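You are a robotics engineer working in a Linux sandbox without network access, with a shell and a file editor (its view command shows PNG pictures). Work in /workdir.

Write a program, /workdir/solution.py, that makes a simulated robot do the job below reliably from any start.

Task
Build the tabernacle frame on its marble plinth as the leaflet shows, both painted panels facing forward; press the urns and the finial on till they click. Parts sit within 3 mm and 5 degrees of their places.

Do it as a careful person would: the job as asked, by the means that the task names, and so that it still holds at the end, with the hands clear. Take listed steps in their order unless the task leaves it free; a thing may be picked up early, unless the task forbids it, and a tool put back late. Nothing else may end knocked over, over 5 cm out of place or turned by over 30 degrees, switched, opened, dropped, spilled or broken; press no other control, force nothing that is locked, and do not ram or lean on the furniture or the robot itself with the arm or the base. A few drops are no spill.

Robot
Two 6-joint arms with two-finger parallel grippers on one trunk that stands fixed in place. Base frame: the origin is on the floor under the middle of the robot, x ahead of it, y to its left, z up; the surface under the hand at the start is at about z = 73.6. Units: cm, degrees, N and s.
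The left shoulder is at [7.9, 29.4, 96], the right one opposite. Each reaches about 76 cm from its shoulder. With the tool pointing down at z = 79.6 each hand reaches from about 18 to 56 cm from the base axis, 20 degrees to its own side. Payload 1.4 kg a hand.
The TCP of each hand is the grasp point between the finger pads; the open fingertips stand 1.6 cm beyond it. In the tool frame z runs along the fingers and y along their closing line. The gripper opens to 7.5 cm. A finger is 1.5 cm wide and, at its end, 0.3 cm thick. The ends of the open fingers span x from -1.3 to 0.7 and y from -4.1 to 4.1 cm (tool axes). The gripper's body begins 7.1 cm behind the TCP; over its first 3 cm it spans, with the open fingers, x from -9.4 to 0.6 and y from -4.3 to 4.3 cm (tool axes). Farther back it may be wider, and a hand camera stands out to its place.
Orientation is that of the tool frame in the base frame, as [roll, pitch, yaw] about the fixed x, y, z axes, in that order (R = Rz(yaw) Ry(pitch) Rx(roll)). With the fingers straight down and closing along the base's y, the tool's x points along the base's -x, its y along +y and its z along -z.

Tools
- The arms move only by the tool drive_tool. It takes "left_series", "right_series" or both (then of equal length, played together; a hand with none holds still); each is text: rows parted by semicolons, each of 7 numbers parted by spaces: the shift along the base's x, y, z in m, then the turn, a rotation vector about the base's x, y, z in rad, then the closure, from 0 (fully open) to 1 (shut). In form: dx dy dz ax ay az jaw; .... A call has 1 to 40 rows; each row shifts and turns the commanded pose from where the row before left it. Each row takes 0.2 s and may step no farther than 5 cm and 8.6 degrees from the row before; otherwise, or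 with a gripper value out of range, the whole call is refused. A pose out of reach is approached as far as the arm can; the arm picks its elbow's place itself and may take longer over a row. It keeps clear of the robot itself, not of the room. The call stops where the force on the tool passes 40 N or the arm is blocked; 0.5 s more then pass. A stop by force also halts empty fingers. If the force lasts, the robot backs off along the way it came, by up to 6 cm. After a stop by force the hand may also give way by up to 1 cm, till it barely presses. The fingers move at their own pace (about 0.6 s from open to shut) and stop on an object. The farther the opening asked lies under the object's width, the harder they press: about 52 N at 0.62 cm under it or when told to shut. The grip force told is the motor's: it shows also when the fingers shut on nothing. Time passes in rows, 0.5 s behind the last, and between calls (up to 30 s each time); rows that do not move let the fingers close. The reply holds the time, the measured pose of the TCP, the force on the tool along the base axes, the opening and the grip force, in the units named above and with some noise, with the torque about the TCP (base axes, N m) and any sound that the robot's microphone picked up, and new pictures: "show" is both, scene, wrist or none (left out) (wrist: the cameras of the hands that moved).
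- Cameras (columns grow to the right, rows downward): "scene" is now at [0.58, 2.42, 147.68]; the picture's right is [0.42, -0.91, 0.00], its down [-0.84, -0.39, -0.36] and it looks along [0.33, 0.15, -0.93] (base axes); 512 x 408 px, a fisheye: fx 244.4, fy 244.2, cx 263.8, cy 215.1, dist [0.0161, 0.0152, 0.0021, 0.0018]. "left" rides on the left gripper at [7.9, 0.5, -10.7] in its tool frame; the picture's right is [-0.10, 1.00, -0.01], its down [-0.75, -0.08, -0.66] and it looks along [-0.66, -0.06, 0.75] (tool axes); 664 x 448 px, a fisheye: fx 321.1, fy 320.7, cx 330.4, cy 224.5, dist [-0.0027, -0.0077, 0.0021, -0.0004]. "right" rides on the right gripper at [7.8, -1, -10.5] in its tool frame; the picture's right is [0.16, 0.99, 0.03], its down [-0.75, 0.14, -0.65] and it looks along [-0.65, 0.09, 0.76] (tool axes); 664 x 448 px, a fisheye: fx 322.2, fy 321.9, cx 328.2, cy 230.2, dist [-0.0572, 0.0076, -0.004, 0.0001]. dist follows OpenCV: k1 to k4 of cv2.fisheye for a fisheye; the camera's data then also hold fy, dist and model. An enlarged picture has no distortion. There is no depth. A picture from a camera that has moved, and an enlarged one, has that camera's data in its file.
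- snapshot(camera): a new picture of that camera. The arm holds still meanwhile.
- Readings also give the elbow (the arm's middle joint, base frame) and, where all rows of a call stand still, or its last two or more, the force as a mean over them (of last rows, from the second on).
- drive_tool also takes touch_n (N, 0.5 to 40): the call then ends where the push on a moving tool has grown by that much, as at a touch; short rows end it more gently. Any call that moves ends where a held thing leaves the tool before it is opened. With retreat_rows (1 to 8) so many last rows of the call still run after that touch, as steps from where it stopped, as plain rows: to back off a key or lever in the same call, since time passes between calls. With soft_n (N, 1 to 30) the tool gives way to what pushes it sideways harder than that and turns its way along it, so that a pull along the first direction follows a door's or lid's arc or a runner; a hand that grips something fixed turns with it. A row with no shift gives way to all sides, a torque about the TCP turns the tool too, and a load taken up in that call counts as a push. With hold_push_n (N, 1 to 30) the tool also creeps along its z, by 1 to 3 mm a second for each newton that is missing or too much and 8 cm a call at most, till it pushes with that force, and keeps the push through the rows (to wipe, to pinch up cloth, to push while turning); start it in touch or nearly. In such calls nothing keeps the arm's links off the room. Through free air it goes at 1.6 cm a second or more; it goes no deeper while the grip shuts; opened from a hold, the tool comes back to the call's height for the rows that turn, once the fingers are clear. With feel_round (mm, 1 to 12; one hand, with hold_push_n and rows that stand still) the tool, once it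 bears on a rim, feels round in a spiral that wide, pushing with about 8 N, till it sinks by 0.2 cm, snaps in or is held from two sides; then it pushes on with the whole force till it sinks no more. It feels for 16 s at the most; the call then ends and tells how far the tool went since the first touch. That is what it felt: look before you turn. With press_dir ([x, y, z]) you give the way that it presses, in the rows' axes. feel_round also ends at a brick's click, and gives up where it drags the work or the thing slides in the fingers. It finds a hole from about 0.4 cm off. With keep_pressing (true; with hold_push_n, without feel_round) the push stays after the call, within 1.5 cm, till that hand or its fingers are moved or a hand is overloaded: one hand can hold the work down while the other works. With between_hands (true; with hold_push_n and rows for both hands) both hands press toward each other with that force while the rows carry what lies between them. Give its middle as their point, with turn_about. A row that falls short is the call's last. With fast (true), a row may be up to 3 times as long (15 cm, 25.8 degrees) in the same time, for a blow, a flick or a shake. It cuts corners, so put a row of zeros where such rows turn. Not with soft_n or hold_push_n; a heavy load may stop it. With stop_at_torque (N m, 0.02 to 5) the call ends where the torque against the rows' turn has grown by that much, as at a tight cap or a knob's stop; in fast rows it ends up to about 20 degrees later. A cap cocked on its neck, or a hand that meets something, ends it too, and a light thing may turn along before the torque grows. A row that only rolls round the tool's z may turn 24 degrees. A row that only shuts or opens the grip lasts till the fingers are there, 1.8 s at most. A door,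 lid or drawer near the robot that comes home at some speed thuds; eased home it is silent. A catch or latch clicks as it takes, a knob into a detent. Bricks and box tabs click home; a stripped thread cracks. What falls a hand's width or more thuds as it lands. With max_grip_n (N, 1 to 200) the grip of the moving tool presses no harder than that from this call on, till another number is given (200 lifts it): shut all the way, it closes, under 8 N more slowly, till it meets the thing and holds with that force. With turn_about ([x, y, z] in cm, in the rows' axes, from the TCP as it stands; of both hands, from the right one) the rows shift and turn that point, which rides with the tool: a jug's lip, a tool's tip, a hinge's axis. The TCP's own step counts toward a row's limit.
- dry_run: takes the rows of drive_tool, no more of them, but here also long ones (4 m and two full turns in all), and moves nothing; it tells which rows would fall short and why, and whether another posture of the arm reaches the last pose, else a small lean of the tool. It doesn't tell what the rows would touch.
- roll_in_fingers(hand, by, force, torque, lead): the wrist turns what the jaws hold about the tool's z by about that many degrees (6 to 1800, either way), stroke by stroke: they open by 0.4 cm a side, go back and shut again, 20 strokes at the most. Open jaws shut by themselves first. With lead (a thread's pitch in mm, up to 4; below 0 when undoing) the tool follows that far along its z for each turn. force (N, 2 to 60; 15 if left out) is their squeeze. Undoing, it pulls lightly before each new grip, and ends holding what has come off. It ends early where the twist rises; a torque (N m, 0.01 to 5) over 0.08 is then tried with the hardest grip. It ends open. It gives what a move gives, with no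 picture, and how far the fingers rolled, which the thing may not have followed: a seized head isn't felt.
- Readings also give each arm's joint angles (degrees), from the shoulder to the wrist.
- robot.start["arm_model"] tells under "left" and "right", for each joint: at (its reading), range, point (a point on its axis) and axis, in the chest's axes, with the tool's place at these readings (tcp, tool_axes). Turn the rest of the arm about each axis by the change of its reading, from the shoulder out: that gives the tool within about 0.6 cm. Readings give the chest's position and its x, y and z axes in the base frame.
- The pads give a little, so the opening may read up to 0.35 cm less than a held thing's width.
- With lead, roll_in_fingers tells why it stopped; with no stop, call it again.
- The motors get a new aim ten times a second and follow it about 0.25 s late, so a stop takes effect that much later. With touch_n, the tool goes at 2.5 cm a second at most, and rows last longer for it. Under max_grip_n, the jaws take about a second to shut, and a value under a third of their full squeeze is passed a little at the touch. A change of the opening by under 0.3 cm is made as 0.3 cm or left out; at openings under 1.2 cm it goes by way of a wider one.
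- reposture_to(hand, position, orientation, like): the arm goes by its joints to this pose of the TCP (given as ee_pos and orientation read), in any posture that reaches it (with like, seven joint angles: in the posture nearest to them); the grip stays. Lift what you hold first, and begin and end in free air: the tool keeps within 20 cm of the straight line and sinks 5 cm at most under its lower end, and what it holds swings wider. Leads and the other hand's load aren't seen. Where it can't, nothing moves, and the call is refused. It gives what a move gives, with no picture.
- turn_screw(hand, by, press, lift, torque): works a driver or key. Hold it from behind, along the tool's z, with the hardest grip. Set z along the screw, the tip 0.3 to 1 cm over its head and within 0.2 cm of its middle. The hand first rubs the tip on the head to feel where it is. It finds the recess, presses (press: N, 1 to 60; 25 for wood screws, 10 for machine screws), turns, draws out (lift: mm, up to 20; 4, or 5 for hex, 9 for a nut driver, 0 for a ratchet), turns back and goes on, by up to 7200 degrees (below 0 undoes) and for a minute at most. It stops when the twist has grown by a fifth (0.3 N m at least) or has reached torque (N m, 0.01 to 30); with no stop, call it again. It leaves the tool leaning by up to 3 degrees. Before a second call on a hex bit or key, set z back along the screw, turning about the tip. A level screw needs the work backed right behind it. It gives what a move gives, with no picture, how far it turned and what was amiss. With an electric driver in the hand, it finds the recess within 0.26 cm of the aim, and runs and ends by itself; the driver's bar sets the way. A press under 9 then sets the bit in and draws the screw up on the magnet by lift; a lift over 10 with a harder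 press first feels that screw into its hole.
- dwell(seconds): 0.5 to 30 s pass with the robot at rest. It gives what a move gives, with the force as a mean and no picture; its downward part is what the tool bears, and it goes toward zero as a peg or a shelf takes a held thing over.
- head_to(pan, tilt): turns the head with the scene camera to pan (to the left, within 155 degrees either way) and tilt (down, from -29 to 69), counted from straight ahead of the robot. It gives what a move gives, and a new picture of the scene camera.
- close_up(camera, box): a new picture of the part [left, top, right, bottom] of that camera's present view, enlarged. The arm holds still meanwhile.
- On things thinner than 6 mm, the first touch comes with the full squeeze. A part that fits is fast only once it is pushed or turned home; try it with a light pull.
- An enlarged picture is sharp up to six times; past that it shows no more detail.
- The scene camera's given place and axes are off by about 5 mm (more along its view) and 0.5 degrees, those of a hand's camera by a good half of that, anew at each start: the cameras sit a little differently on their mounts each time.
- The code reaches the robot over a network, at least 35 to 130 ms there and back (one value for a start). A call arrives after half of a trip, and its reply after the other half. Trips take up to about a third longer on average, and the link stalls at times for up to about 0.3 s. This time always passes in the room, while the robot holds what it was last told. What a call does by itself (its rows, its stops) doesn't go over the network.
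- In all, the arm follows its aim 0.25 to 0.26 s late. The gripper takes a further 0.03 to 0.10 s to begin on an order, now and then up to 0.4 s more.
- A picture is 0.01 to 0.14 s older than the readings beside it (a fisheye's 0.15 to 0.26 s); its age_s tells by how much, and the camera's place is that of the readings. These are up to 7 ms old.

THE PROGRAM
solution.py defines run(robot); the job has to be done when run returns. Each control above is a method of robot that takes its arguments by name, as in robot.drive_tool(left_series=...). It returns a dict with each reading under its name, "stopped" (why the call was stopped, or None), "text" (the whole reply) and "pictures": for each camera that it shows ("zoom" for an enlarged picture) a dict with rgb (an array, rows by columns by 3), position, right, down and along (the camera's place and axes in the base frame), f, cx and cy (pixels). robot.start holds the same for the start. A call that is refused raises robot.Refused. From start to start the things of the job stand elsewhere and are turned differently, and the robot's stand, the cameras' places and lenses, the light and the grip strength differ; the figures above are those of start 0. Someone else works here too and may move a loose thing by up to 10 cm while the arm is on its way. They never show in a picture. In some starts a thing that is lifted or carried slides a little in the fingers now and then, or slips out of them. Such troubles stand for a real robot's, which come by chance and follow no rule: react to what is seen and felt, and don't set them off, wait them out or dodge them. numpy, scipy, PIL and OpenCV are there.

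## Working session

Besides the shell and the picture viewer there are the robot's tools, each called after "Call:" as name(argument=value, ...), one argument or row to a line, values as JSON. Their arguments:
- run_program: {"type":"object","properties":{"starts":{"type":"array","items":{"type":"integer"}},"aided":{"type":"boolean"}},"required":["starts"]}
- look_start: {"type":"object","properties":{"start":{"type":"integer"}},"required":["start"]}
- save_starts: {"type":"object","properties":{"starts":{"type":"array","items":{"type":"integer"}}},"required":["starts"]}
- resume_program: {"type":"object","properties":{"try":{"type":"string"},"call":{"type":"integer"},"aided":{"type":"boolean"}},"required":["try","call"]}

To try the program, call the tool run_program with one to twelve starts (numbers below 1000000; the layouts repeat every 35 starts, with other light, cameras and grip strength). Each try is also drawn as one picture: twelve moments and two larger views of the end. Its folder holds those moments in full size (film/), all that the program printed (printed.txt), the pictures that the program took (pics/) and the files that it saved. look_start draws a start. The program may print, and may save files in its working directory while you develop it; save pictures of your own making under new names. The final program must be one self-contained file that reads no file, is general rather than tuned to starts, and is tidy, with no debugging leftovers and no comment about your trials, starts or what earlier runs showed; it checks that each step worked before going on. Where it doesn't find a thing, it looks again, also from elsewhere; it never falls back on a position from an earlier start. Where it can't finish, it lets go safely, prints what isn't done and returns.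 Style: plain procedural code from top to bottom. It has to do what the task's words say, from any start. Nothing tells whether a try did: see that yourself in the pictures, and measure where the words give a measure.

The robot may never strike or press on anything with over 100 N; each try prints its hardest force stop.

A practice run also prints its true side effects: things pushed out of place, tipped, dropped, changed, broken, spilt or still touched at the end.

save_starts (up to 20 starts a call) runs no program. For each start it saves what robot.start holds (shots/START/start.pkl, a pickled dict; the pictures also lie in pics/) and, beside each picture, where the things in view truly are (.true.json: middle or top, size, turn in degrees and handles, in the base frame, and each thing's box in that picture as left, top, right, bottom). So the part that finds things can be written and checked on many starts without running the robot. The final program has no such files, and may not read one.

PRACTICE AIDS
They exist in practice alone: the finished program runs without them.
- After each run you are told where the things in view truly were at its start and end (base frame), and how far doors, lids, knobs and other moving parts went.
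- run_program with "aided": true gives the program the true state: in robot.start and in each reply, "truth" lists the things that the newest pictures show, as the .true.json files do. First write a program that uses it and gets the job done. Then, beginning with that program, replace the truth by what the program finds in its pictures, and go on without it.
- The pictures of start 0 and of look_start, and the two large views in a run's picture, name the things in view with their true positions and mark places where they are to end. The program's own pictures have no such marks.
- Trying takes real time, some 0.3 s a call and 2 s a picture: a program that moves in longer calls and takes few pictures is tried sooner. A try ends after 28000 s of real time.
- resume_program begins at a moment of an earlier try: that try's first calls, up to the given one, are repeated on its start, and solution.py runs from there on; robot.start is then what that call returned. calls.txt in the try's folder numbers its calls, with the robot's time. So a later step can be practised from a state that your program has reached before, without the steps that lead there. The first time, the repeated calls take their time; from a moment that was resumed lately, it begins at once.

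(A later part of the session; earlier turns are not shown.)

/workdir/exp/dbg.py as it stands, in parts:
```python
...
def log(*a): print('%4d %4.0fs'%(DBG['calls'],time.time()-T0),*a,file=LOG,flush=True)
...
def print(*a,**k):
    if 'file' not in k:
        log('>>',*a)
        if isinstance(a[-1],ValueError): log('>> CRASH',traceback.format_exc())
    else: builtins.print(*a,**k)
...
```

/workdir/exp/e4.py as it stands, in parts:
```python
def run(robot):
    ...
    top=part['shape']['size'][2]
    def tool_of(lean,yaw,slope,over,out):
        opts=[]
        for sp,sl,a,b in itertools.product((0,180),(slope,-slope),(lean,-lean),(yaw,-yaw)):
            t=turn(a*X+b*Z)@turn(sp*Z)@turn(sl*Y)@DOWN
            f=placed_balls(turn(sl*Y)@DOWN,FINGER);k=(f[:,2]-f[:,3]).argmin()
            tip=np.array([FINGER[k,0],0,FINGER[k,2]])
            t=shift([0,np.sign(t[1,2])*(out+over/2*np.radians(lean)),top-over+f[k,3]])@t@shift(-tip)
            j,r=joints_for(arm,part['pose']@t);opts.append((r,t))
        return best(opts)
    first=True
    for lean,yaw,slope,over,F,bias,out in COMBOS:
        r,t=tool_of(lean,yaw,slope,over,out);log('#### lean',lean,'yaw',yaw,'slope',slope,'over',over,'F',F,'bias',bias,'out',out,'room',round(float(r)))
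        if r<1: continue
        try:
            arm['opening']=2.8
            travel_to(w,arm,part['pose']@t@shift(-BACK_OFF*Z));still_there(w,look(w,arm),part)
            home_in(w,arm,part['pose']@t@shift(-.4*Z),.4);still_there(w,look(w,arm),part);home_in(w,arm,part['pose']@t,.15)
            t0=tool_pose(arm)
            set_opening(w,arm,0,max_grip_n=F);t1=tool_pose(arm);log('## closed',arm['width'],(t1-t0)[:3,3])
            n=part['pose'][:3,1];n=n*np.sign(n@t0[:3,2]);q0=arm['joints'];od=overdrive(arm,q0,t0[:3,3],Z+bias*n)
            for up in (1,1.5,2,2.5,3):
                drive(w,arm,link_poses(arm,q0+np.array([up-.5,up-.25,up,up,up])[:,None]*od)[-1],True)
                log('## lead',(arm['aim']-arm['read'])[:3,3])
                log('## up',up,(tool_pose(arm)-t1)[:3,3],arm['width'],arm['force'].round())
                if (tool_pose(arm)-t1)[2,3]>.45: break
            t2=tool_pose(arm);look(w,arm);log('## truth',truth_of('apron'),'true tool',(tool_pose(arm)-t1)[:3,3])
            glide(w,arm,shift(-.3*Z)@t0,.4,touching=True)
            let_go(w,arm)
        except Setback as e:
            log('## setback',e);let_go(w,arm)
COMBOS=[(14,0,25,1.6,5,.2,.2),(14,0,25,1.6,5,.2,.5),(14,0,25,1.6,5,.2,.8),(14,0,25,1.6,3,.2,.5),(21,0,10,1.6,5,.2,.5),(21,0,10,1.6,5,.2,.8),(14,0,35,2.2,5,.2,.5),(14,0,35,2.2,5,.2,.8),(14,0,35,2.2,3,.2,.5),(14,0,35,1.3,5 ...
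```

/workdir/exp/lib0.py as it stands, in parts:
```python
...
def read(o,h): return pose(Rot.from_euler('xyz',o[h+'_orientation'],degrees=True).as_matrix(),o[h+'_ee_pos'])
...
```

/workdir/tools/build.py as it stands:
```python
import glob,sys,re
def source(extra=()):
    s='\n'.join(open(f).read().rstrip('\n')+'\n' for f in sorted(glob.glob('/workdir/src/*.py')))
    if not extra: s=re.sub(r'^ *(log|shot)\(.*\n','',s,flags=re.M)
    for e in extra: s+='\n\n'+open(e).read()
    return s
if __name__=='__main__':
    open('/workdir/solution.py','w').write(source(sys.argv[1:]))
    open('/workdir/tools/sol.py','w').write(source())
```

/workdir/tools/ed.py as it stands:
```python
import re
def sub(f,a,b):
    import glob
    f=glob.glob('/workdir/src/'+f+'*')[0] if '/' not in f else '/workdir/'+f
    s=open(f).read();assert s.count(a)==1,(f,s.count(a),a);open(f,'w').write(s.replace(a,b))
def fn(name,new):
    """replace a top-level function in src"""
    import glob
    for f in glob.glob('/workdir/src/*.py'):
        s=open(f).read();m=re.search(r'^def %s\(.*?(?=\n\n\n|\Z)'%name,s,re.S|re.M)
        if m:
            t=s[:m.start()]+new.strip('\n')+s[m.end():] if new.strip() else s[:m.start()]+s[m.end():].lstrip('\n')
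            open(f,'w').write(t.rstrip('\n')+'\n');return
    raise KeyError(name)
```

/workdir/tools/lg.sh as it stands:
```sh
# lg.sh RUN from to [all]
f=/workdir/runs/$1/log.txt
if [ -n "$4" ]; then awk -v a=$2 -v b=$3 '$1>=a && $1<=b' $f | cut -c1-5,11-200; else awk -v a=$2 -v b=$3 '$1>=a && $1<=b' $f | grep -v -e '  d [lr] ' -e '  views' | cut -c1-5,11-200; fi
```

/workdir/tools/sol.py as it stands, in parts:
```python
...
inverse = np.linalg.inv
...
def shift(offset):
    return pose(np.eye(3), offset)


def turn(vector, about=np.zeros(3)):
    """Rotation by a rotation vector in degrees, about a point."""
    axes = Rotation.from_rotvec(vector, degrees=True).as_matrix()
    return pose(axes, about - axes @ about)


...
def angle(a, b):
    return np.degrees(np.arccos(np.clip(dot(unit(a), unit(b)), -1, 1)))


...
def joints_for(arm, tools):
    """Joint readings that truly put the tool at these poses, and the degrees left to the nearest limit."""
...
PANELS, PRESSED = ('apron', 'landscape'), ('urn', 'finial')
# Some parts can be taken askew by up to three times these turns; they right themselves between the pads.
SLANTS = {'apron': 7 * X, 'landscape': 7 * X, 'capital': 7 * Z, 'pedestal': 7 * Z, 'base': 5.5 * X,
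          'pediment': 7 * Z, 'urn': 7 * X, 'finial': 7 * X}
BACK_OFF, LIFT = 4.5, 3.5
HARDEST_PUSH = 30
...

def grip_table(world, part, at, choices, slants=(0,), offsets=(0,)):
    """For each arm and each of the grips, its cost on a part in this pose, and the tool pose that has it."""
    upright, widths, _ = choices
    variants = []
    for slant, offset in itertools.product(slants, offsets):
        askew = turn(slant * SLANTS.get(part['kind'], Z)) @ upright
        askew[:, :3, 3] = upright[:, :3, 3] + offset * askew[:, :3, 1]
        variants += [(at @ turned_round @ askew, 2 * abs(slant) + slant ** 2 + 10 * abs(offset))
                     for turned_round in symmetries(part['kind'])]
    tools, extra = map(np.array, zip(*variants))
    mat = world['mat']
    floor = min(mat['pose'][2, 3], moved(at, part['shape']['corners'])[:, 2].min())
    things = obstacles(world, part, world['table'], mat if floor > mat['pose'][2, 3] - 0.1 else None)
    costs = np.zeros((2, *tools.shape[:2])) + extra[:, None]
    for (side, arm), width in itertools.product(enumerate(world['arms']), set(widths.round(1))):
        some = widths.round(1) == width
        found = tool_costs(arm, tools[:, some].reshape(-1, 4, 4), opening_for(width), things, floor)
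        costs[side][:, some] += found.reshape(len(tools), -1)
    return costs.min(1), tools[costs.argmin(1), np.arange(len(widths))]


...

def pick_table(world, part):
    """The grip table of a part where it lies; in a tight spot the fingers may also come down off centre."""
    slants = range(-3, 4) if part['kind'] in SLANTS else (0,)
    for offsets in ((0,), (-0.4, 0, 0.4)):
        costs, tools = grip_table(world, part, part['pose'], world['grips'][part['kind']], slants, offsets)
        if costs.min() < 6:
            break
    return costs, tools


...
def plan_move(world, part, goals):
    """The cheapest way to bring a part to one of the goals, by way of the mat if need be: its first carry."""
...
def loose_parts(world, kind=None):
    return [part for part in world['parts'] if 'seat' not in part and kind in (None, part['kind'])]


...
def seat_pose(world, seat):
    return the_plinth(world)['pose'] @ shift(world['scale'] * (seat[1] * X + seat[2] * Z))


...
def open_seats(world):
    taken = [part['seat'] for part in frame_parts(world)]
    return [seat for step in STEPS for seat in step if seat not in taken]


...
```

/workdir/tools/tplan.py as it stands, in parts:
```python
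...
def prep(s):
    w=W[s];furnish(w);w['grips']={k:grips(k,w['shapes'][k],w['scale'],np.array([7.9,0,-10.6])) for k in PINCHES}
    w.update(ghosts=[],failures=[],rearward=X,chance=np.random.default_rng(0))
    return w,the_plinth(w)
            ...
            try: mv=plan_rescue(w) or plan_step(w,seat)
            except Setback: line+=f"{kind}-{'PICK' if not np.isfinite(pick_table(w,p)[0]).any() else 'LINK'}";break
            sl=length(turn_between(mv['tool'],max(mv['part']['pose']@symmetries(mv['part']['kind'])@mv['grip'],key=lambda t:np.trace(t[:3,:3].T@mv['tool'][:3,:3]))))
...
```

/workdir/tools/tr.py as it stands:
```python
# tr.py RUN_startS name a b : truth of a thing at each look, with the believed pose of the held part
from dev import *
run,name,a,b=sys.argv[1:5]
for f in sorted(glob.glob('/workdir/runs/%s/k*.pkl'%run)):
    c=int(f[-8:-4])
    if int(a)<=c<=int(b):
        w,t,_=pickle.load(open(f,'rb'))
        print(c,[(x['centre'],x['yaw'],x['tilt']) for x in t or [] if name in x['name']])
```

Call:
resume_program(
  try="035_start38",
  call=39,
  aided=true,
)

```text
start 38: the program ran to its end; ended at 354 s after 145 calls; force stops 0; side effects: none; picture: runs/037_start38/film.png
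truly, at the start (base frame, cm): marble plinth middle [48.9, -3.2, 76.4], turned 67.0 degrees; blue pedestal middle [34.5, -9.4, 77.3], turned 120.0 degrees; column base middle [60.6, -15.7, 76.1], turned -152.0 degrees; red column middle [53.9, -25.8, 80.5], turned 53.0 degrees; column capital middle [51.2, -19.7, 75.7], turned 94.0 degrees; blue pedestal middle [34.2, -21.1, 77.3], turned -168.0 degrees; column base middle [38.7, -21.7, 76.1], turned -82.0 degrees; red column middle [57.6, -30.9, 80.5], turned 50.0 degrees; column capital middle [36.6, -35.0, 75.7], turned 173.0 degrees; blue apron panel middle [61.4, 0.9, 76.6], turned 93.0 degrees; gilt sill middle [36.9, 34.2, 75.5], turned 98.0 degrees; landscape panel middle [63.0, -29.7, 81.2], turned 136.0 degrees; blue frieze middle [44.6, 28.3, 76.9], turned 105.0 degrees; gilt cornice middle [51.6, 28.4, 75.7], turned -72.0 degrees; gilt pediment middle [63.6, 27.4, 77.0], turned 67.0 degrees; gilt urn middle [36.1, -1.9, 76.0], turned -79.0 degrees
truly, at the end (base frame, cm): marble plinth middle [48.9, -3.2, 76.4], turned 67.0 degrees; blue pedestal middle [34.5, -9.4, 77.3], turned 120.0 degrees; column base middle [60.6, -15.7, 76.1], turned -152.0 degrees; red column middle [53.9, -25.8, 80.5], turned 53.0 degrees; column capital middle [51.2, -19.7, 75.7], turned 94.0 degrees; blue pedestal middle [34.2, -21.1, 77.3], turned -168.0 degrees; column base middle [38.7, -21.7, 76.1], turned -82.0 degrees; column capital middle [36.6, -35.0, 75.7], turned 173.0 degrees; blue apron panel middle [64.8, 1.3, 75.3], turned 95.0 degrees; gilt sill middle [36.9, 34.2, 75.5], turned 98.0 degrees; landscape panel middle [63.0, -29.7, 81.2], turned 136.0 degrees; blue frieze middle [44.6, 28.3, 76.9], turned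 105.0 degrees; gilt cornice middle [51.6, 28.4, 75.7], turned -72.0 degrees; gilt pediment middle [63.6, 27.4, 77.0], turned 67.0 degrees; gilt urn middle [36.1, -1.9, 76.0], turned -79.0 degrees; gilt urn middle [32.2, -46.5, 75.1], turned 171.0 degrees
```

```bash
cd /workdir && grep -e '##' -e '  ! ' runs/037_start38/log.txt | cut -c1-5,11-120 | awk '/## lead/{l=substr($0,10);next}{print $0, l; l=""}'
```

```text
  39  #### lean 14 yaw 0 slope 25 over 1.6 F 5 bias 0 room 15 
  48  ## closed 0.83 [0.14 0.07 0.24] 
  49  ## up 1 [ 0.01 -0.01  0.05] 0.81 [-1. -0. -1.] lead [0.31 0.27 0.81]
  50  ## up 2 [ 0.04 -0.02  0.14] 0.81 [ 1. -0. -1.] lead [0.58 0.53 1.59]
  51  ## up 2.7 [0.03 0.02 0.21] 0.81 [ 3.  1. -2.] lead [0.79 0.67 2.13]
  52  ## up 3.4 [0.05 0.02 0.32] 0.78 [ 8.  3. -4.] lead [0.98 0.84 2.64]
  53  ## up 4.1 [0.05 0.03 0.35] 0.78 [ 1. -0. -4.] lead [1.17 0.99 3.23]
  54  ## up 4.8 [0.05 0.03 0.45] 0.78 [-1. -0. -6.] lead [1.35 1.16 3.76]
  55  ## up 5.5 [0.01 0.06 0.42] 0.78 [ 4.  1. -5.] lead [1.57 1.29 4.42]
  56  ## truth [([61.2, 0.9, 76.8], 93.0, 10, [75.0, 78.5])] true tool [-0.12 -0.04  0.42] 
  61  #### lean 14 yaw 0 slope 25 over 1.6 F 5 bias 0.3 room 13 
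  70  ## closed 0.94 [0.4  0.05 0.18] 
  71  ## up 1 [ 0.09 -0.02  0.08] 0.94 [-6. -2. -1.] lead [0.42 0.24 0.9 ]
  72  ## up 2 [ 0.07 -0.06  0.14] 0.94 [ 0.  0. -2.] lead [0.94 0.49 1.84]
  73  ## up 2.7 [0.01 0.08 0.16] 0.94 [-1. -0. -3.] lead [1.33 0.49 2.53]
  74  ## up 3.4 [ 0.1  -0.08  0.27] 0.94 [-4. -1. -3.] lead [1.57 0.79 3.13]
  75  ## up 4.1 [ 0.12 -0.1   0.36] 0.91 [ 5.  2. -4.] lead [1.86 0.94 3.76]
  76  ## up 4.8 [1.55 0.9  3.68] 0.65 [-3. -1. -1.] lead [0.78 0.07 1.07]
  77  ## truth [([63.5, 1.8, 78.6], 93.0, 20, [76.8, 80.4])] true tool [1.23 0.98 3.58] 
  82  #### lean 14 yaw 0 slope 25 over 1.6 F 5 bias 0.6 room 13 
  89  ## closed 0.0 [ 0.    0.05 -0.03] 
  90  ## up 1 [0.55 0.18 0.64] 0.0 [-0. -0. -0.] lead [0.18 0.   0.42]
  91  ## truth [([62.9, 1.1, 76.2], 93.0, 73, [75.3, 77.0])] true tool [0.34 0.09 0.51] 
  96  #### lean 21 yaw 0 slope 10 over 1.6 F 5 bias 0.3 room 12 
 104  ## closed 0.05 [-0.   -0.06  0.25] 
 105  ## up 1 [0.44 0.21 0.55] 0.05 [ 2.  1. -1.] lead [0.19 0.05 0.43]
 106  ## truth [([62.8, 1.1, 76.2], 93.0, 80, [75.5, 76.9])] true tool [0.27 0.25 0.35] 
 111  #### lean 21 yaw 0 slope 10 over 1.6 F 5 bias 0.6 room 12 
 118  ## closed 0.0 [ 0.1   0.08 -0.06] 
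 119  ## up 1 [0.52 0.09 0.46] 0.0 [ 4.  2. -1.] lead [0.32 0.13 0.66]
 120  ## truth [([62.8, 1.2, 76.2], 93.0, 79, [75.5, 76.9])] true tool [0.35 0.06 0.24] 
 125  #### lean 14 yaw 0 slope 35 over 2.2 F 5 bias 0.3 room 16 
 133  ## closed 0.0 [-0.4   0.04  0.04] 
 134  ## up 1 [-0.08  0.04  0.04] 0.0 [-8. -3.  1.] lead [0.55 0.15 0.95]
 135  ## up 2 [0.2  0.2  0.46] 0.0 [ 0.  0. -1.] lead [0.73 0.18 1.49]
 136  ## truth [([62.8, 1.3, 76.3], 93.0, 93, [75.8, 76.8])] true tool [0.13 0.18 0.37] 
 141  #### lean 14 yaw 0 slope 35 over 2.2 F 5 bias 0.6 room 16 
 150  ## closed 0.0 [-0.83  0.   -0.77] 
 151  ## up 1 [0.56 0.03 0.3 ] 0.0 [ 3.  1. -1.] lead [0.1  0.12 0.75]
 152  ## up 2 [1.08 0.09 0.88] 0.0 [ 8.  2. -2.] lead [0.21 0.2  1.23]
 153  ## truth [([63.4, 1.5, 76.0], 93.0, 61, [74.8, 77.1])] true tool [0.82 0.19 0.74] 
 158  #### lean 14 yaw 0 slope 25 over 1.6 F 10 bias 0.6 room 15 
 165  ## closed 0.0 [-0.02 -0.04 -0.32] 
 166  ## up 1 [0.48 0.1  0.54] 0.0 [ 0. -0. -1.] lead [0.24 0.08 0.53]
 167  ## truth [([64.8, 1.3, 75.3], 95.0, 90, [74.9, 75.7])] true tool [0.29 0.11 0.41] 
 172  #### lean 10 yaw 0 slope 35 over 1.8 F 5 bias 0.3 room 7 
 178  ## closed 0.0 [-0.26 -0.02 -0.72] 
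 179  ## up 1 [0.46 0.18 0.78] 0.0 [ 6.  2. -2.] lead [-0.01  0.01  0.16]
 180  ## truth [([64.8, 1.3, 75.3], 95.0, 90, [74.9, 75.7])] true tool [0.18 0.07 0.67] 
 180  ## setback the right arm cannot reach that far 
```

```bash
cd /workdir; cd tools && cat > e.py <<'EOF'
from ed import *
sub('exp/e4.py','for up in (1,2,2.7,3.4,4.1,4.8,5.5):','for up in (1,1.5,2,2.5,3):')
sub('exp/e4.py','F,bias in COMBOS','F,bias,out in COMBOS')
sub('exp/e4.py',"'bias',bias,","'bias',bias,'out',out,")
sub('exp/e4.py',"tool_of(lean,yaw,slope,over):","tool_of(lean,yaw,slope,over,out):")
sub('exp/e4.py',"tool_of(lean,yaw,slope,over);","tool_of(lean,yaw,slope,over,out);")
sub('exp/e4.py',"t=shift([0,0,top-over+f[k,3]])@t@shift(-tip)","t=shift([0,np.sign(t[1,2])*(out+over/2*np.radians(lean)),top-over+f[k,3]])@t@shift(-tip)")
s=open('/workdir/exp/e4.py').read();s=s[:s.index('COMBOS=[')]+'COMBOS=[(14,0,25,1.6,5,.2,.2),(14,0,25,1.6,5,.2,.5),(14,0,25,1.6,5,.2,.8),(14,0,25,1.6,3,.2,.5),(21,0,10,1.6,5,.2,.5),(21,0,10,1.6,5,.2,.8),(14,0,35,2.2,5,.2,.5),(14,0,35,2.2,5,.2,.8),(14,0,35,2.2,3,.2,.5),(14,0,35,1.3,5,.2,.5),(10,0,40,1.8,5,.2,.3)]\n'
open('/workdir/exp/e4.py','w').write(s)
EOF
python e.py && cd .. && python tools/build.py exp/dbg.py exp/e4.py
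```

```text
(no output)
```

Call:
resume_program(
  try="035_start38",
  call=39,
  aided=true,
)

```text
start 38: the program ran to its end; ended at 299 s after 108 calls; force stops 0; side effects: none; picture: runs/038_start38/film.png
truly, at the start (base frame, cm): marble plinth middle [48.9, -3.2, 76.4], turned 67.0 degrees; blue pedestal middle [34.5, -9.4, 77.3], turned 120.0 degrees; column base middle [60.6, -15.7, 76.1], turned -152.0 degrees; red column middle [53.9, -25.8, 80.5], turned 53.0 degrees; column capital middle [51.2, -19.7, 75.7], turned 94.0 degrees; blue pedestal middle [34.2, -21.1, 77.3], turned -168.0 degrees; column base middle [38.7, -21.7, 76.1], turned -82.0 degrees; red column middle [57.6, -30.9, 80.5], turned 50.0 degrees; column capital middle [36.6, -35.0, 75.7], turned 173.0 degrees; blue apron panel middle [61.4, 0.9, 76.6], turned 93.0 degrees; gilt sill middle [36.9, 34.2, 75.5], turned 98.0 degrees; landscape panel middle [63.0, -29.7, 81.2], turned 136.0 degrees; blue frieze middle [44.6, 28.3, 76.9], turned 105.0 degrees; gilt cornice middle [51.6, 28.4, 75.7], turned -72.0 degrees; gilt pediment middle [63.6, 27.4, 77.0], turned 67.0 degrees; gilt urn middle [36.1, -1.9, 76.0], turned -79.0 degrees
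truly, at the end (base frame, cm): marble plinth middle [48.9, -3.2, 76.4], turned 67.0 degrees; blue pedestal middle [34.5, -9.4, 77.3], turned 120.0 degrees; column base middle [60.6, -15.7, 76.1], turned -152.0 degrees; red column middle [53.9, -25.8, 80.5], turned 53.0 degrees; column capital middle [51.2, -19.7, 75.7], turned 94.0 degrees; blue pedestal middle [34.2, -21.1, 77.3], turned -168.0 degrees; column base middle [38.7, -21.7, 76.1], turned -82.0 degrees; red column middle [57.6, -30.9, 80.5], turned 50.0 degrees; column capital middle [36.6, -35.0, 75.7], turned 173.0 degrees; blue apron panel middle [61.5, 1.1, 76.6], turned 93.0 degrees; gilt sill middle [36.9, 34.2, 75.5], turned 98.0 degrees; landscape panel middle [63.0, -29.7, 81.2], turned 136.0 degrees; blue frieze middle [44.6, 28.3, 76.9], turned 105.0 degrees; gilt cornice middle [51.6, 28.4, 75.7], turned -72.0 degrees; gilt pediment middle [63.6, 27.4, 77.0], turned 67.0 degrees; gilt urn middle [36.1, -1.9, 76.0], turned -79.0 degrees
```

```bash
cd /workdir && grep -e '##' -e '  ! ' $(ls -d runs/*_start38 | tail -1)/log.txt | grep -v lead | cut -c1-5,11-120 | awk '/## up/{l=l" | "$4": "; match($0,/\[[^]]*\]/); n=split(substr($0,RSTART+1,RLENGTH-2),a," "); l=l a[n];next}{if(l)print l; l=""; print $0}'
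```

```text
  39  #### lean 14 yaw 0 slope 25 over 1.6 F 5 bias 0.2 out 0.2 room 15
  45  ## closed 0.94 [ 0.04 -0.01 -0.44]
 | 1: 0.03 | 1.5: 0.11 | 2: 0.24 | 2.5: 0.19 | 3: 0.31
  51  ## truth [([61.3, 0.9, 76.6], 93.0, 8, [74.9, 78.4])] true tool [-0.08 -0.1   0.38]
  56  #### lean 14 yaw 0 slope 25 over 1.6 F 5 bias 0.2 out 0.5 room -2
  56  #### lean 14 yaw 0 slope 25 over 1.6 F 5 bias 0.2 out 0.8 room -90
  56  #### lean 14 yaw 0 slope 25 over 1.6 F 3 bias 0.2 out 0.5 room -2
  56  #### lean 21 yaw 0 slope 10 over 1.6 F 5 bias 0.2 out 0.5 room 13
  65  ## closed 1.12 [-0.38 -0.01 -0.09]
 | 1: 0.06 | 1.5: 0.08 | 2: 0.12 | 2.5: 0.16 | 3: 0.16
  71  ## truth [([61.3, 0.9, 76.6], 93.0, 8, [74.9, 78.4])] true tool [-0.09  0.19  0.22]
  76  #### lean 21 yaw 0 slope 10 over 1.6 F 5 bias 0.2 out 0.8 room 12
  84  ## closed 1.14 [-0.63 -0.07 -0.55]
 | 1: 0.08 | 1.5: 0.12 | 2: 0.15 | 2.5: 0.16 | 3: 0.21
  90  ## truth [([61.3, 0.9, 76.6], 93.0, 8, [74.9, 78.4])] true tool [-0.01  0.07  0.29]
  95  #### lean 14 yaw 0 slope 35 over 2.2 F 5 bias 0.2 out 0.5 room 13
 101  ## closed 0.83 [-0.31  0.05 -0.21]
 | 1: 0. | 1.5: 0.06 | 2: 0.09 | 2.5: 0.04 | 3: 0.15
 107  ## truth [([61.3, 1.0, 76.7], 93.0, 8, [74.9, 78.4])] true tool [-0.18 -0.06  0.19]
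 112  #### lean 14 yaw 0 slope 35 over 2.2 F 5 bias 0.2 out 0.8 room 2
 118  ## closed 0.86 [-0.55  0.12 -0.47]
 | 1: 0.03 | 1.5: 0.12 | 2: 0.14 | 2.5: 0.18 | 3: 0.2
 124  ## truth [([61.3, 1.0, 76.6], 93.0, 8, [74.9, 78.4])] true tool [-0.22 -0.17  0.2 ]
 124  ## setback the right arm cannot reach that far
 128  #### lean 14 yaw 0 slope 35 over 2.2 F 3 bias 0.2 out 0.5 room -1
 128  #### lean 14 yaw 0 slope 35 over 1.3 F 5 bias 0.2 out 0.5 room 2
 136  ## closed 0.83 [-0.33  0.02 -0.  ]
 | 1: 0.13 | 1.5: 0.07 | 2: 0.14 | 2.5: 0.11 | 3: 0.22
 142  ## truth [([61.3, 1.1, 76.7], 93.0, 8, [74.9, 78.5])] true tool [-0.17 -0.05  0.23]
 147  #### lean 10 yaw 0 slope 40 over 1.8 F 5 bias 0.2 out 0.3 room -90
```

```bash
cd /workdir; cd tools && cat > e.py <<'EOF'
from ed import *
sub('exp/e4.py',"np.sign(t[1,2])*(out+over/2*np.radians(lean))","np.sign(t[1,2])*(out-(top-over-.5)*np.radians(lean)+over/2*np.radians(yaw))")
sub('exp/e4.py',"log('## closed',arm['width'],(t1-t0)[:3,3])","log('## closed',arm['width'],(t1-t0)[:3,3],'grip',robot.dwell(seconds=.5)['right_grip_force'],'slant',np.degrees((inverse(part['pose'])@t0)[[2,0],1]),np.degrees((inverse(part['pose'])@t1)[[2,0],1]))")
s=open('/workdir/exp/e4.py').read();s=s[:s.index('COMBOS=[')]+'COMBOS=[(7,0,45,1.8,5,0,0),(7,0,45,2.6,5,0,0),(5,5,45,1.8,5,0,0),(5,5,45,2.6,5,0,0),(5,5,45,2.6,10,0,0),(7,7,45,1.8,5,0,0),(7,7,45,1.8,2,0,0),(5,10,45,1.8,5,0,0),(5,10,45,1.8,1,0,0),(14,0,25,1.6,1,0,0),(7,0,45,2.6,200,0,0)]\n'
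open('/workdir/exp/e4.py','w').write(s)
EOF
python e.py && cd .. && python tools/build.py exp/dbg.py exp/e4.py
cat > tools/x.sh <<'EOF'
grep -e '##' -e '  ! ' $(ls -d /workdir/runs/*_start* | tail -1)/log.txt | grep -v lead | cut -c1-5,11-140 | awk '/## up/{l=l" | "$4": "; match($0,/\[[^]]*\]/); n=split(substr($0,RSTART+1,RLENGTH-2),a," "); l=l a[n];next}{if(l)print l; l=""; print $0}'
EOF
```

```text
(no output)
```

Call:
resume_program(
  try="035_start38",
  call=39,
  aided=true,
)

```text
start 38: the program ran to its end; ended at 287 s after 99 calls; force stops 0; side effects: none; picture: runs/039_start38/film.png
truly, at the start (base frame, cm): marble plinth middle [48.9, -3.2, 76.4], turned 67.0 degrees; blue pedestal middle [34.5, -9.4, 77.3], turned 120.0 degrees; column base middle [60.6, -15.7, 76.1], turned -152.0 degrees; red column middle [53.9, -25.8, 80.5], turned 53.0 degrees; column capital middle [51.2, -19.7, 75.7], turned 94.0 degrees; blue pedestal middle [34.2, -21.1, 77.3], turned -168.0 degrees; column base middle [38.7, -21.7, 76.1], turned -82.0 degrees; red column middle [57.6, -30.9, 80.5], turned 50.0 degrees; column capital middle [36.6, -35.0, 75.7], turned 173.0 degrees; blue apron panel middle [61.4, 0.9, 76.6], turned 93.0 degrees; gilt sill middle [36.9, 34.2, 75.5], turned 98.0 degrees; landscape panel middle [63.0, -29.7, 81.2], turned 136.0 degrees; blue frieze middle [44.6, 28.3, 76.9], turned 105.0 degrees; gilt cornice middle [51.6, 28.4, 75.7], turned -72.0 degrees; gilt pediment middle [63.6, 27.4, 77.0], turned 67.0 degrees; gilt urn middle [36.1, -1.9, 76.0], turned -79.0 degrees
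truly, at the end (base frame, cm): marble plinth middle [48.9, -3.2, 76.4], turned 67.0 degrees; blue pedestal middle [34.5, -9.4, 77.3], turned 120.0 degrees; column base middle [60.6, -15.7, 76.1], turned -152.0 degrees; red column middle [53.9, -25.8, 80.5], turned 53.0 degrees; column capital middle [51.2, -19.7, 75.7], turned 94.0 degrees; blue pedestal middle [34.2, -21.1, 77.3], turned -168.0 degrees; column base middle [38.7, -21.7, 76.1], turned -82.0 degrees; column capital middle [36.6, -35.0, 75.7], turned 173.0 degrees; blue apron panel middle [63.5, 1.4, 76.8], turned 76.0 degrees; gilt sill middle [36.9, 34.2, 75.5], turned 98.0 degrees; landscape panel middle [63.0, -29.7, 81.2], turned 136.0 degrees; blue frieze middle [44.6, 28.3, 76.9], turned 105.0 degrees; gilt cornice middle [51.6, 28.4, 75.7], turned -72.0 degrees; gilt pediment middle [63.6, 27.4, 77.0], turned 67.0 degrees; gilt urn middle [36.1, -1.9, 76.0], turned -79.0 degrees; gilt urn middle [32.2, -46.5, 75.1], turned 171.0 degrees
```

```bash
bash /workdir/tools/x.sh
```

```text
  39  #### lean 7 yaw 0 slope 45 over 1.8 F 5 bias 0 out 0 room -90
  39  #### lean 7 yaw 0 slope 45 over 2.6 F 5 bias 0 out 0 room -90
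  39  #### lean 5 yaw 5 slope 45 over 1.8 F 5 bias 0 out 0 room 5
  43  ## setback the right arm cannot reach that far
  47  #### lean 5 yaw 5 slope 45 over 2.6 F 5 bias 0 out 0 room -90
  47  #### lean 5 yaw 5 slope 45 over 2.6 F 10 bias 0 out 0 room -90
  47  #### lean 7 yaw 7 slope 45 over 1.8 F 5 bias 0 out 0 room 12
  54  ## closed 0.96 [ 0.14  0.03 -0.05] grip 5.4 slant [-7.09  7.31] [-7.49  7.23]
 | 1: 0.11 | 1.5: 0.11 | 2: 0.31 | 2.5: 0.57
  59  ## truth [([61.3, 1.1, 77.1], 93.0, 8, [75.2, 79.1])] true tool [-0.21  0.21  0.51]
  64  #### lean 7 yaw 7 slope 45 over 1.8 F 2 bias 0 out 0 room 12
  70  ## closed 1.04 [ 0.09  0.01 -0.06] grip 1.7 slant [-7.42  7.1 ] [-7.25  7.18]
 | 1: 0.08 | 1.5: 0.08 | 2: 0.12 | 2.5: 0.18 | 3: 0.21
  76  ## truth [([61.3, 1.3, 76.7], 93.0, 8, [74.9, 78.4])] true tool [-0.01  0.01  0.16]
  81  #### lean 5 yaw 10 slope 45 over 1.8 F 5 bias 0 out 0 room 15
  89  ## closed 1.04 [ 0.08 -0.04 -0.16] grip 6.4 slant [-4.74  9.87] [-5.6   8.61]
 | 1: 0.07 | 1.5: 0.08 | 2: 0.11 | 2.5: 0.14 | 3: 0.62
  95  ## truth [([61.2, 1.4, 77.1], 93.0, 8, [75.3, 78.9])] true tool [-0.2   0.16  0.49]
 100  #### lean 5 yaw 10 slope 45 over 1.8 F 1 bias 0 out 0 room 11
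 109  ## closed 0.0 [-0.26 -0.57 -1.35] grip 42.3 slant [-4.79  9.79] [-4.2  10.23]
 | 1: 0.48
 111  ## truth [([63.4, 1.4, 76.7], 79.0, 46, [74.8, 78.5])] true tool [ 0.73 -0.12  0.54]
 116  #### lean 14 yaw 0 slope 25 over 1.6 F 1 bias 0 out 0 room 13
 126  ## closed 0.0 [-0.01  0.11  0.12] grip 31.6 slant [13.56 -0.17] [13.6  -0.08]
 | 1: 1.39
 128  ## truth [([63.5, 1.4, 76.8], 76.0, 40, [74.8, 78.7])] true tool [0.48 0.3  1.37]
 133  #### lean 7 yaw 0 slope 45 over 2.6 F 200 bias 0 out 0 room -90
```

```bash
cd /workdir/tools && bash lg.sh 039_start38 94 109 all | grep -v '##' | cut -c1-150; python tr.py 039_start38 apron 94 111
```

```text
  94        d r T 5 [0.16 0.12 0.43] miss [-1.01 -0.54 -1.93] 4.1 [-7. -3. -1.] [ 24.  76.  33.  36.  55. -58.] 
  95    look right [ 24.  76.  33.  37.  54. -58.] m0.72 d0.60 a0.48
  96        d r T 14 [-0.91 -0.63 -2.53] miss [0.5  0.29 1.17] 1.7 [-1. -1.  1.] [ 24.  76.  32.  35.  55. -57.] 
  97        d r F 5 [0.5  0.29 1.17] miss [0.08 0.   0.06] 1.1 [5. 1. 0.] [ 24.  76.  33.  35.  55. -55.] 
  98        d r F 3 [0. 0. 0.] miss [-0.16 -0.04 -0.32] 0.4 [ 1. -0. -0.] [ 24.  76.  33.  35.  55. -55.] 
  99        d r F 3 [0. 0. 0.] miss [-0.05  0.1   0.01] 0.1 [ 2.  1. -1.] [ 24.  76.  34.  34.  55. -55.] 
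 100        d r F 12 [-0.7  -2.59  3.7 ] miss [-0.13  0.18 -0.45] 0.6 [ 7.  3. -1.] [ 22.  67.  44.  35.  54. -57.] 
 101        d r F 4 [-0.58 -1.36 -1.11] miss [0.04 0.08 0.29] 0.2 [3. 1. 0.] [ 21.  65.  48.  34.  53. -60.] 
 102    look right [ 21.  65.  48.  34.  53. -60.] m0.79 d0.26 a0.22
 103        d r F 8 [ 0.75  2.76 -3.01] miss [ 0.25 -0.15  0.71] 0.8 [-7. -3.  1.] [ 23.  73.  37.  34.  54. -58.] 
 104        d r F 4 [-0.25  0.15 -0.71] miss [-0.19  0.09  0.03] 0.4 [5. 2. 1.] [ 24.  73.  40.  33.  54. -57.] 
 105    look right [ 24.  73.  39.  33.  54. -57.] m0.76 d0.25 a0.29
 106        d r F 4 [ 0.22  0.47 -0.3 ] miss [0.07 0.05 0.43] 0.4 [-9. -4.  2.] [ 24.  75.  35.  35.  55. -57.] 
 107        d r F 4 [-0.07 -0.05 -0.43] miss [0.07 0.28 0.31] 0.6 [-0.  0.  2.] [ 24.  75.  36.  34.  55. -56.] 
 108        d r F 4 [-0.07 -0.28 -0.31] miss [-0.07  0.2   0.2 ] 0.3 [-7. -3.  2.] [ 24.  75.  35.  35.  55. -57.] 
 109        d r F 3 [0. 0. 0.] miss [-0.24 -0.56 -1.39] 2.0 [-3. -1.  1.] [ 24.  76.  36.  35.  56. -57.] 
95 [([61.2, 1.4, 77.1], 93.0, 8)]
102 [([63.5, 1.4, 76.8], 81.0, 58)]
105 [([63.5, 1.4, 76.8], 81.0, 59)]
111 [([63.4, 1.4, 76.7], 79.0, 46)]
```

```bash
cd /workdir/tools && cat > e.py <<'EOF'
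from ed import *
sub('80','''SLANTS = {'apron': 7 * X, 'landscape': 7 * X, 'capital': 7 * Z, 'pedestal': 7 * Z, 'base': 5.5 * X,
          'pediment': 7 * Z, 'urn': 7 * X, 'finial': 7 * X}
''','''SLANTS = {'apron': [3.5 * X, 4.5 * Z], 'landscape': [1.5 * X, 3 * Z], 'capital': [7 * Z], 'pedestal': [7 * Z],
          'base': [5.5 * X], 'pediment': [7 * Z], 'urn': [7 * X], 'finial': [7 * X]}
''')
sub('80','def grip_table(world, part, at, choices, slants=(0,), offsets=(0,)):','def grip_table(world, part, at, choices, slants=(), offsets=(0,)):')
sub('80','''    for slant, offset in itertools.product(slants, offsets):
        askew = turn(slant * SLANTS.get(part['kind'], Z)) @ upright
''','''    for offset, *counts in itertools.product(offsets, *[range(-3, 4)] * len(slants)):
        askew = turn(counts @ np.reshape(slants, (-1, 3))) @ upright
''')
sub('80','''        variants += [(at @ turned_round @ askew, 2 * abs(slant) + slant ** 2 + 10 * abs(offset))
''','''        variants += [(at @ turned_round @ askew, sum(2 * abs(k) + k * k for k in counts) + 10 * abs(offset))
''')
fn('pick_table','''
def pick_table(world, part):
    """The grip table of a part where it lies. Only in a tight spot is it taken off centre, or a panel askew."""
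    kind, slants = part['kind'], SLANTS.get(part['kind'], [])
    easy = grip_table(world, part, part['pose'], world['grips'][kind], [] if kind in PANELS else slants)
    if easy[0].min() < 6:
        return easy
    return grip_table(world, part, part['pose'], world['grips'][kind], slants, (-0.4, 0, 0.4))
''')
EOF
python e.py && cat > t.py <<'EOF'
from tplan import *
import resource
for s in range(35):
    w,pl=prep(s)
    for kind in PANELS:
        c=loose_parts(w,kind)
        p=c[0];ww=dict(w,parts=[q for q in w['parts'] if kind=='apron' or q['kind'] not in('apron','pedestal','sill','base','column')])
        t0=time.time();seat=[x for x in open_seats(w) if x[0]==kind][0]
        mv=plan_move(ww,p,[seat_pose(w,seat)])
        if not mv: print(s,kind,'none');continue
        t=inverse(p['pose'])@mv['tool'];sl=np.degrees(t[[2,0],1])
        if abs(sl).max()>.1 or mv['cost']>28 or time.time()-t0>3: print(s,kind,'cost %.0f'%mv['cost'],mv['final'],'lean,yaw',sl.round(1),t[:3,3],'tilt %.0f'%angle(t[:3,2],-Z),joints_for(mv['arm'],mv['tool'])[0].round(),'%.1fs'%(time.time()-t0),resource.getrusage(0).ru_maxrss>>10,flush=True)
EOF
time python t.py
```

```text
3 apron cost 29 False lean,yaw [3.5 4.5] [0.54 0.   2.85] tilt 50 [ 19.  77.  36.  37.  48. -53.] 0.9s 328
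6 apron cost 27 False lean,yaw [ 0. -9.] [ 0.45 -0.    2.93] tilt 40 [  2.  78.  41.  52.  51. 105.] 2.3s 453
9 apron cost 20 True lean,yaw [3.5 4.5] [0.54 0.   2.77] tilt 50 [  8.  76.  38.  45.  43. -67.] 0.9s 453
13 apron cost 15 True lean,yaw [0.  4.5] [0.54 0.   2.84] tilt 50 [ 13.  71.  44.  41.  44. -59.] 0.9s 473
15 apron cost 38 False lean,yaw [-7.  -8.9] [0.62 0.   3.45] tilt 31 [  8.  77.  38.  49.  63. 109.] 2.2s 473
20 apron cost 30 False lean,yaw [-3.5 -9. ] [0.35 0.   2.94] tilt 30 [  8.  79.  35.  55.  61. 106.] 2.2s 473
23 apron cost 43 False lean,yaw [7.  8.9] [4.57 0.   3.18] tilt 51 [  8.  75.  39.  36.  46. -60.] 1.7s 473
23 landscape cost 29 False lean,yaw [ 0. -3.] [-3.61  0.    7.6 ] tilt 60 [ 20.  70.  44.  30. 142.  48.] 1.5s 473
26 apron cost 12 True lean,yaw [-3.5  0. ] [0.   0.   3.06] tilt 3 [ 7. 67. 46. 64. 90. 92.] 2.2s 1168
26 landscape cost 31 False lean,yaw [0. 3.] [4.19 0.   7.9 ] tilt 60 [ 27.  71.  40.  33.  38. -47.] 7.6s 2723
27 landscape cost 37 True lean,yaw [0. 0.] [-4.81  0.   11.24] tilt 80 [ 26.  79.  36.  -6.  31. -17.] 3.0s 2723
31 apron cost 25 False lean,yaw [0.  4.5] [-4.27  0.    2.91] tilt 50 [ 21.  73.  43.  34.  48. -50.] 1.2s 2723
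31 landscape cost 27 False lean,yaw [ 3. -0.] [-0.    0.    7.86] tilt 3 [-3. 63. 43. 70. 90. 90.] 1.5s 2723
33 apron cost 23 False lean,yaw [ 0.  -4.5] [0.62 0.   3.52] tilt 30 [  8.  75.  40.  58.  61. 103.] 1.5s 2723
real	1m3.988s
user	1m4.435s
sys	0m6.158s
```

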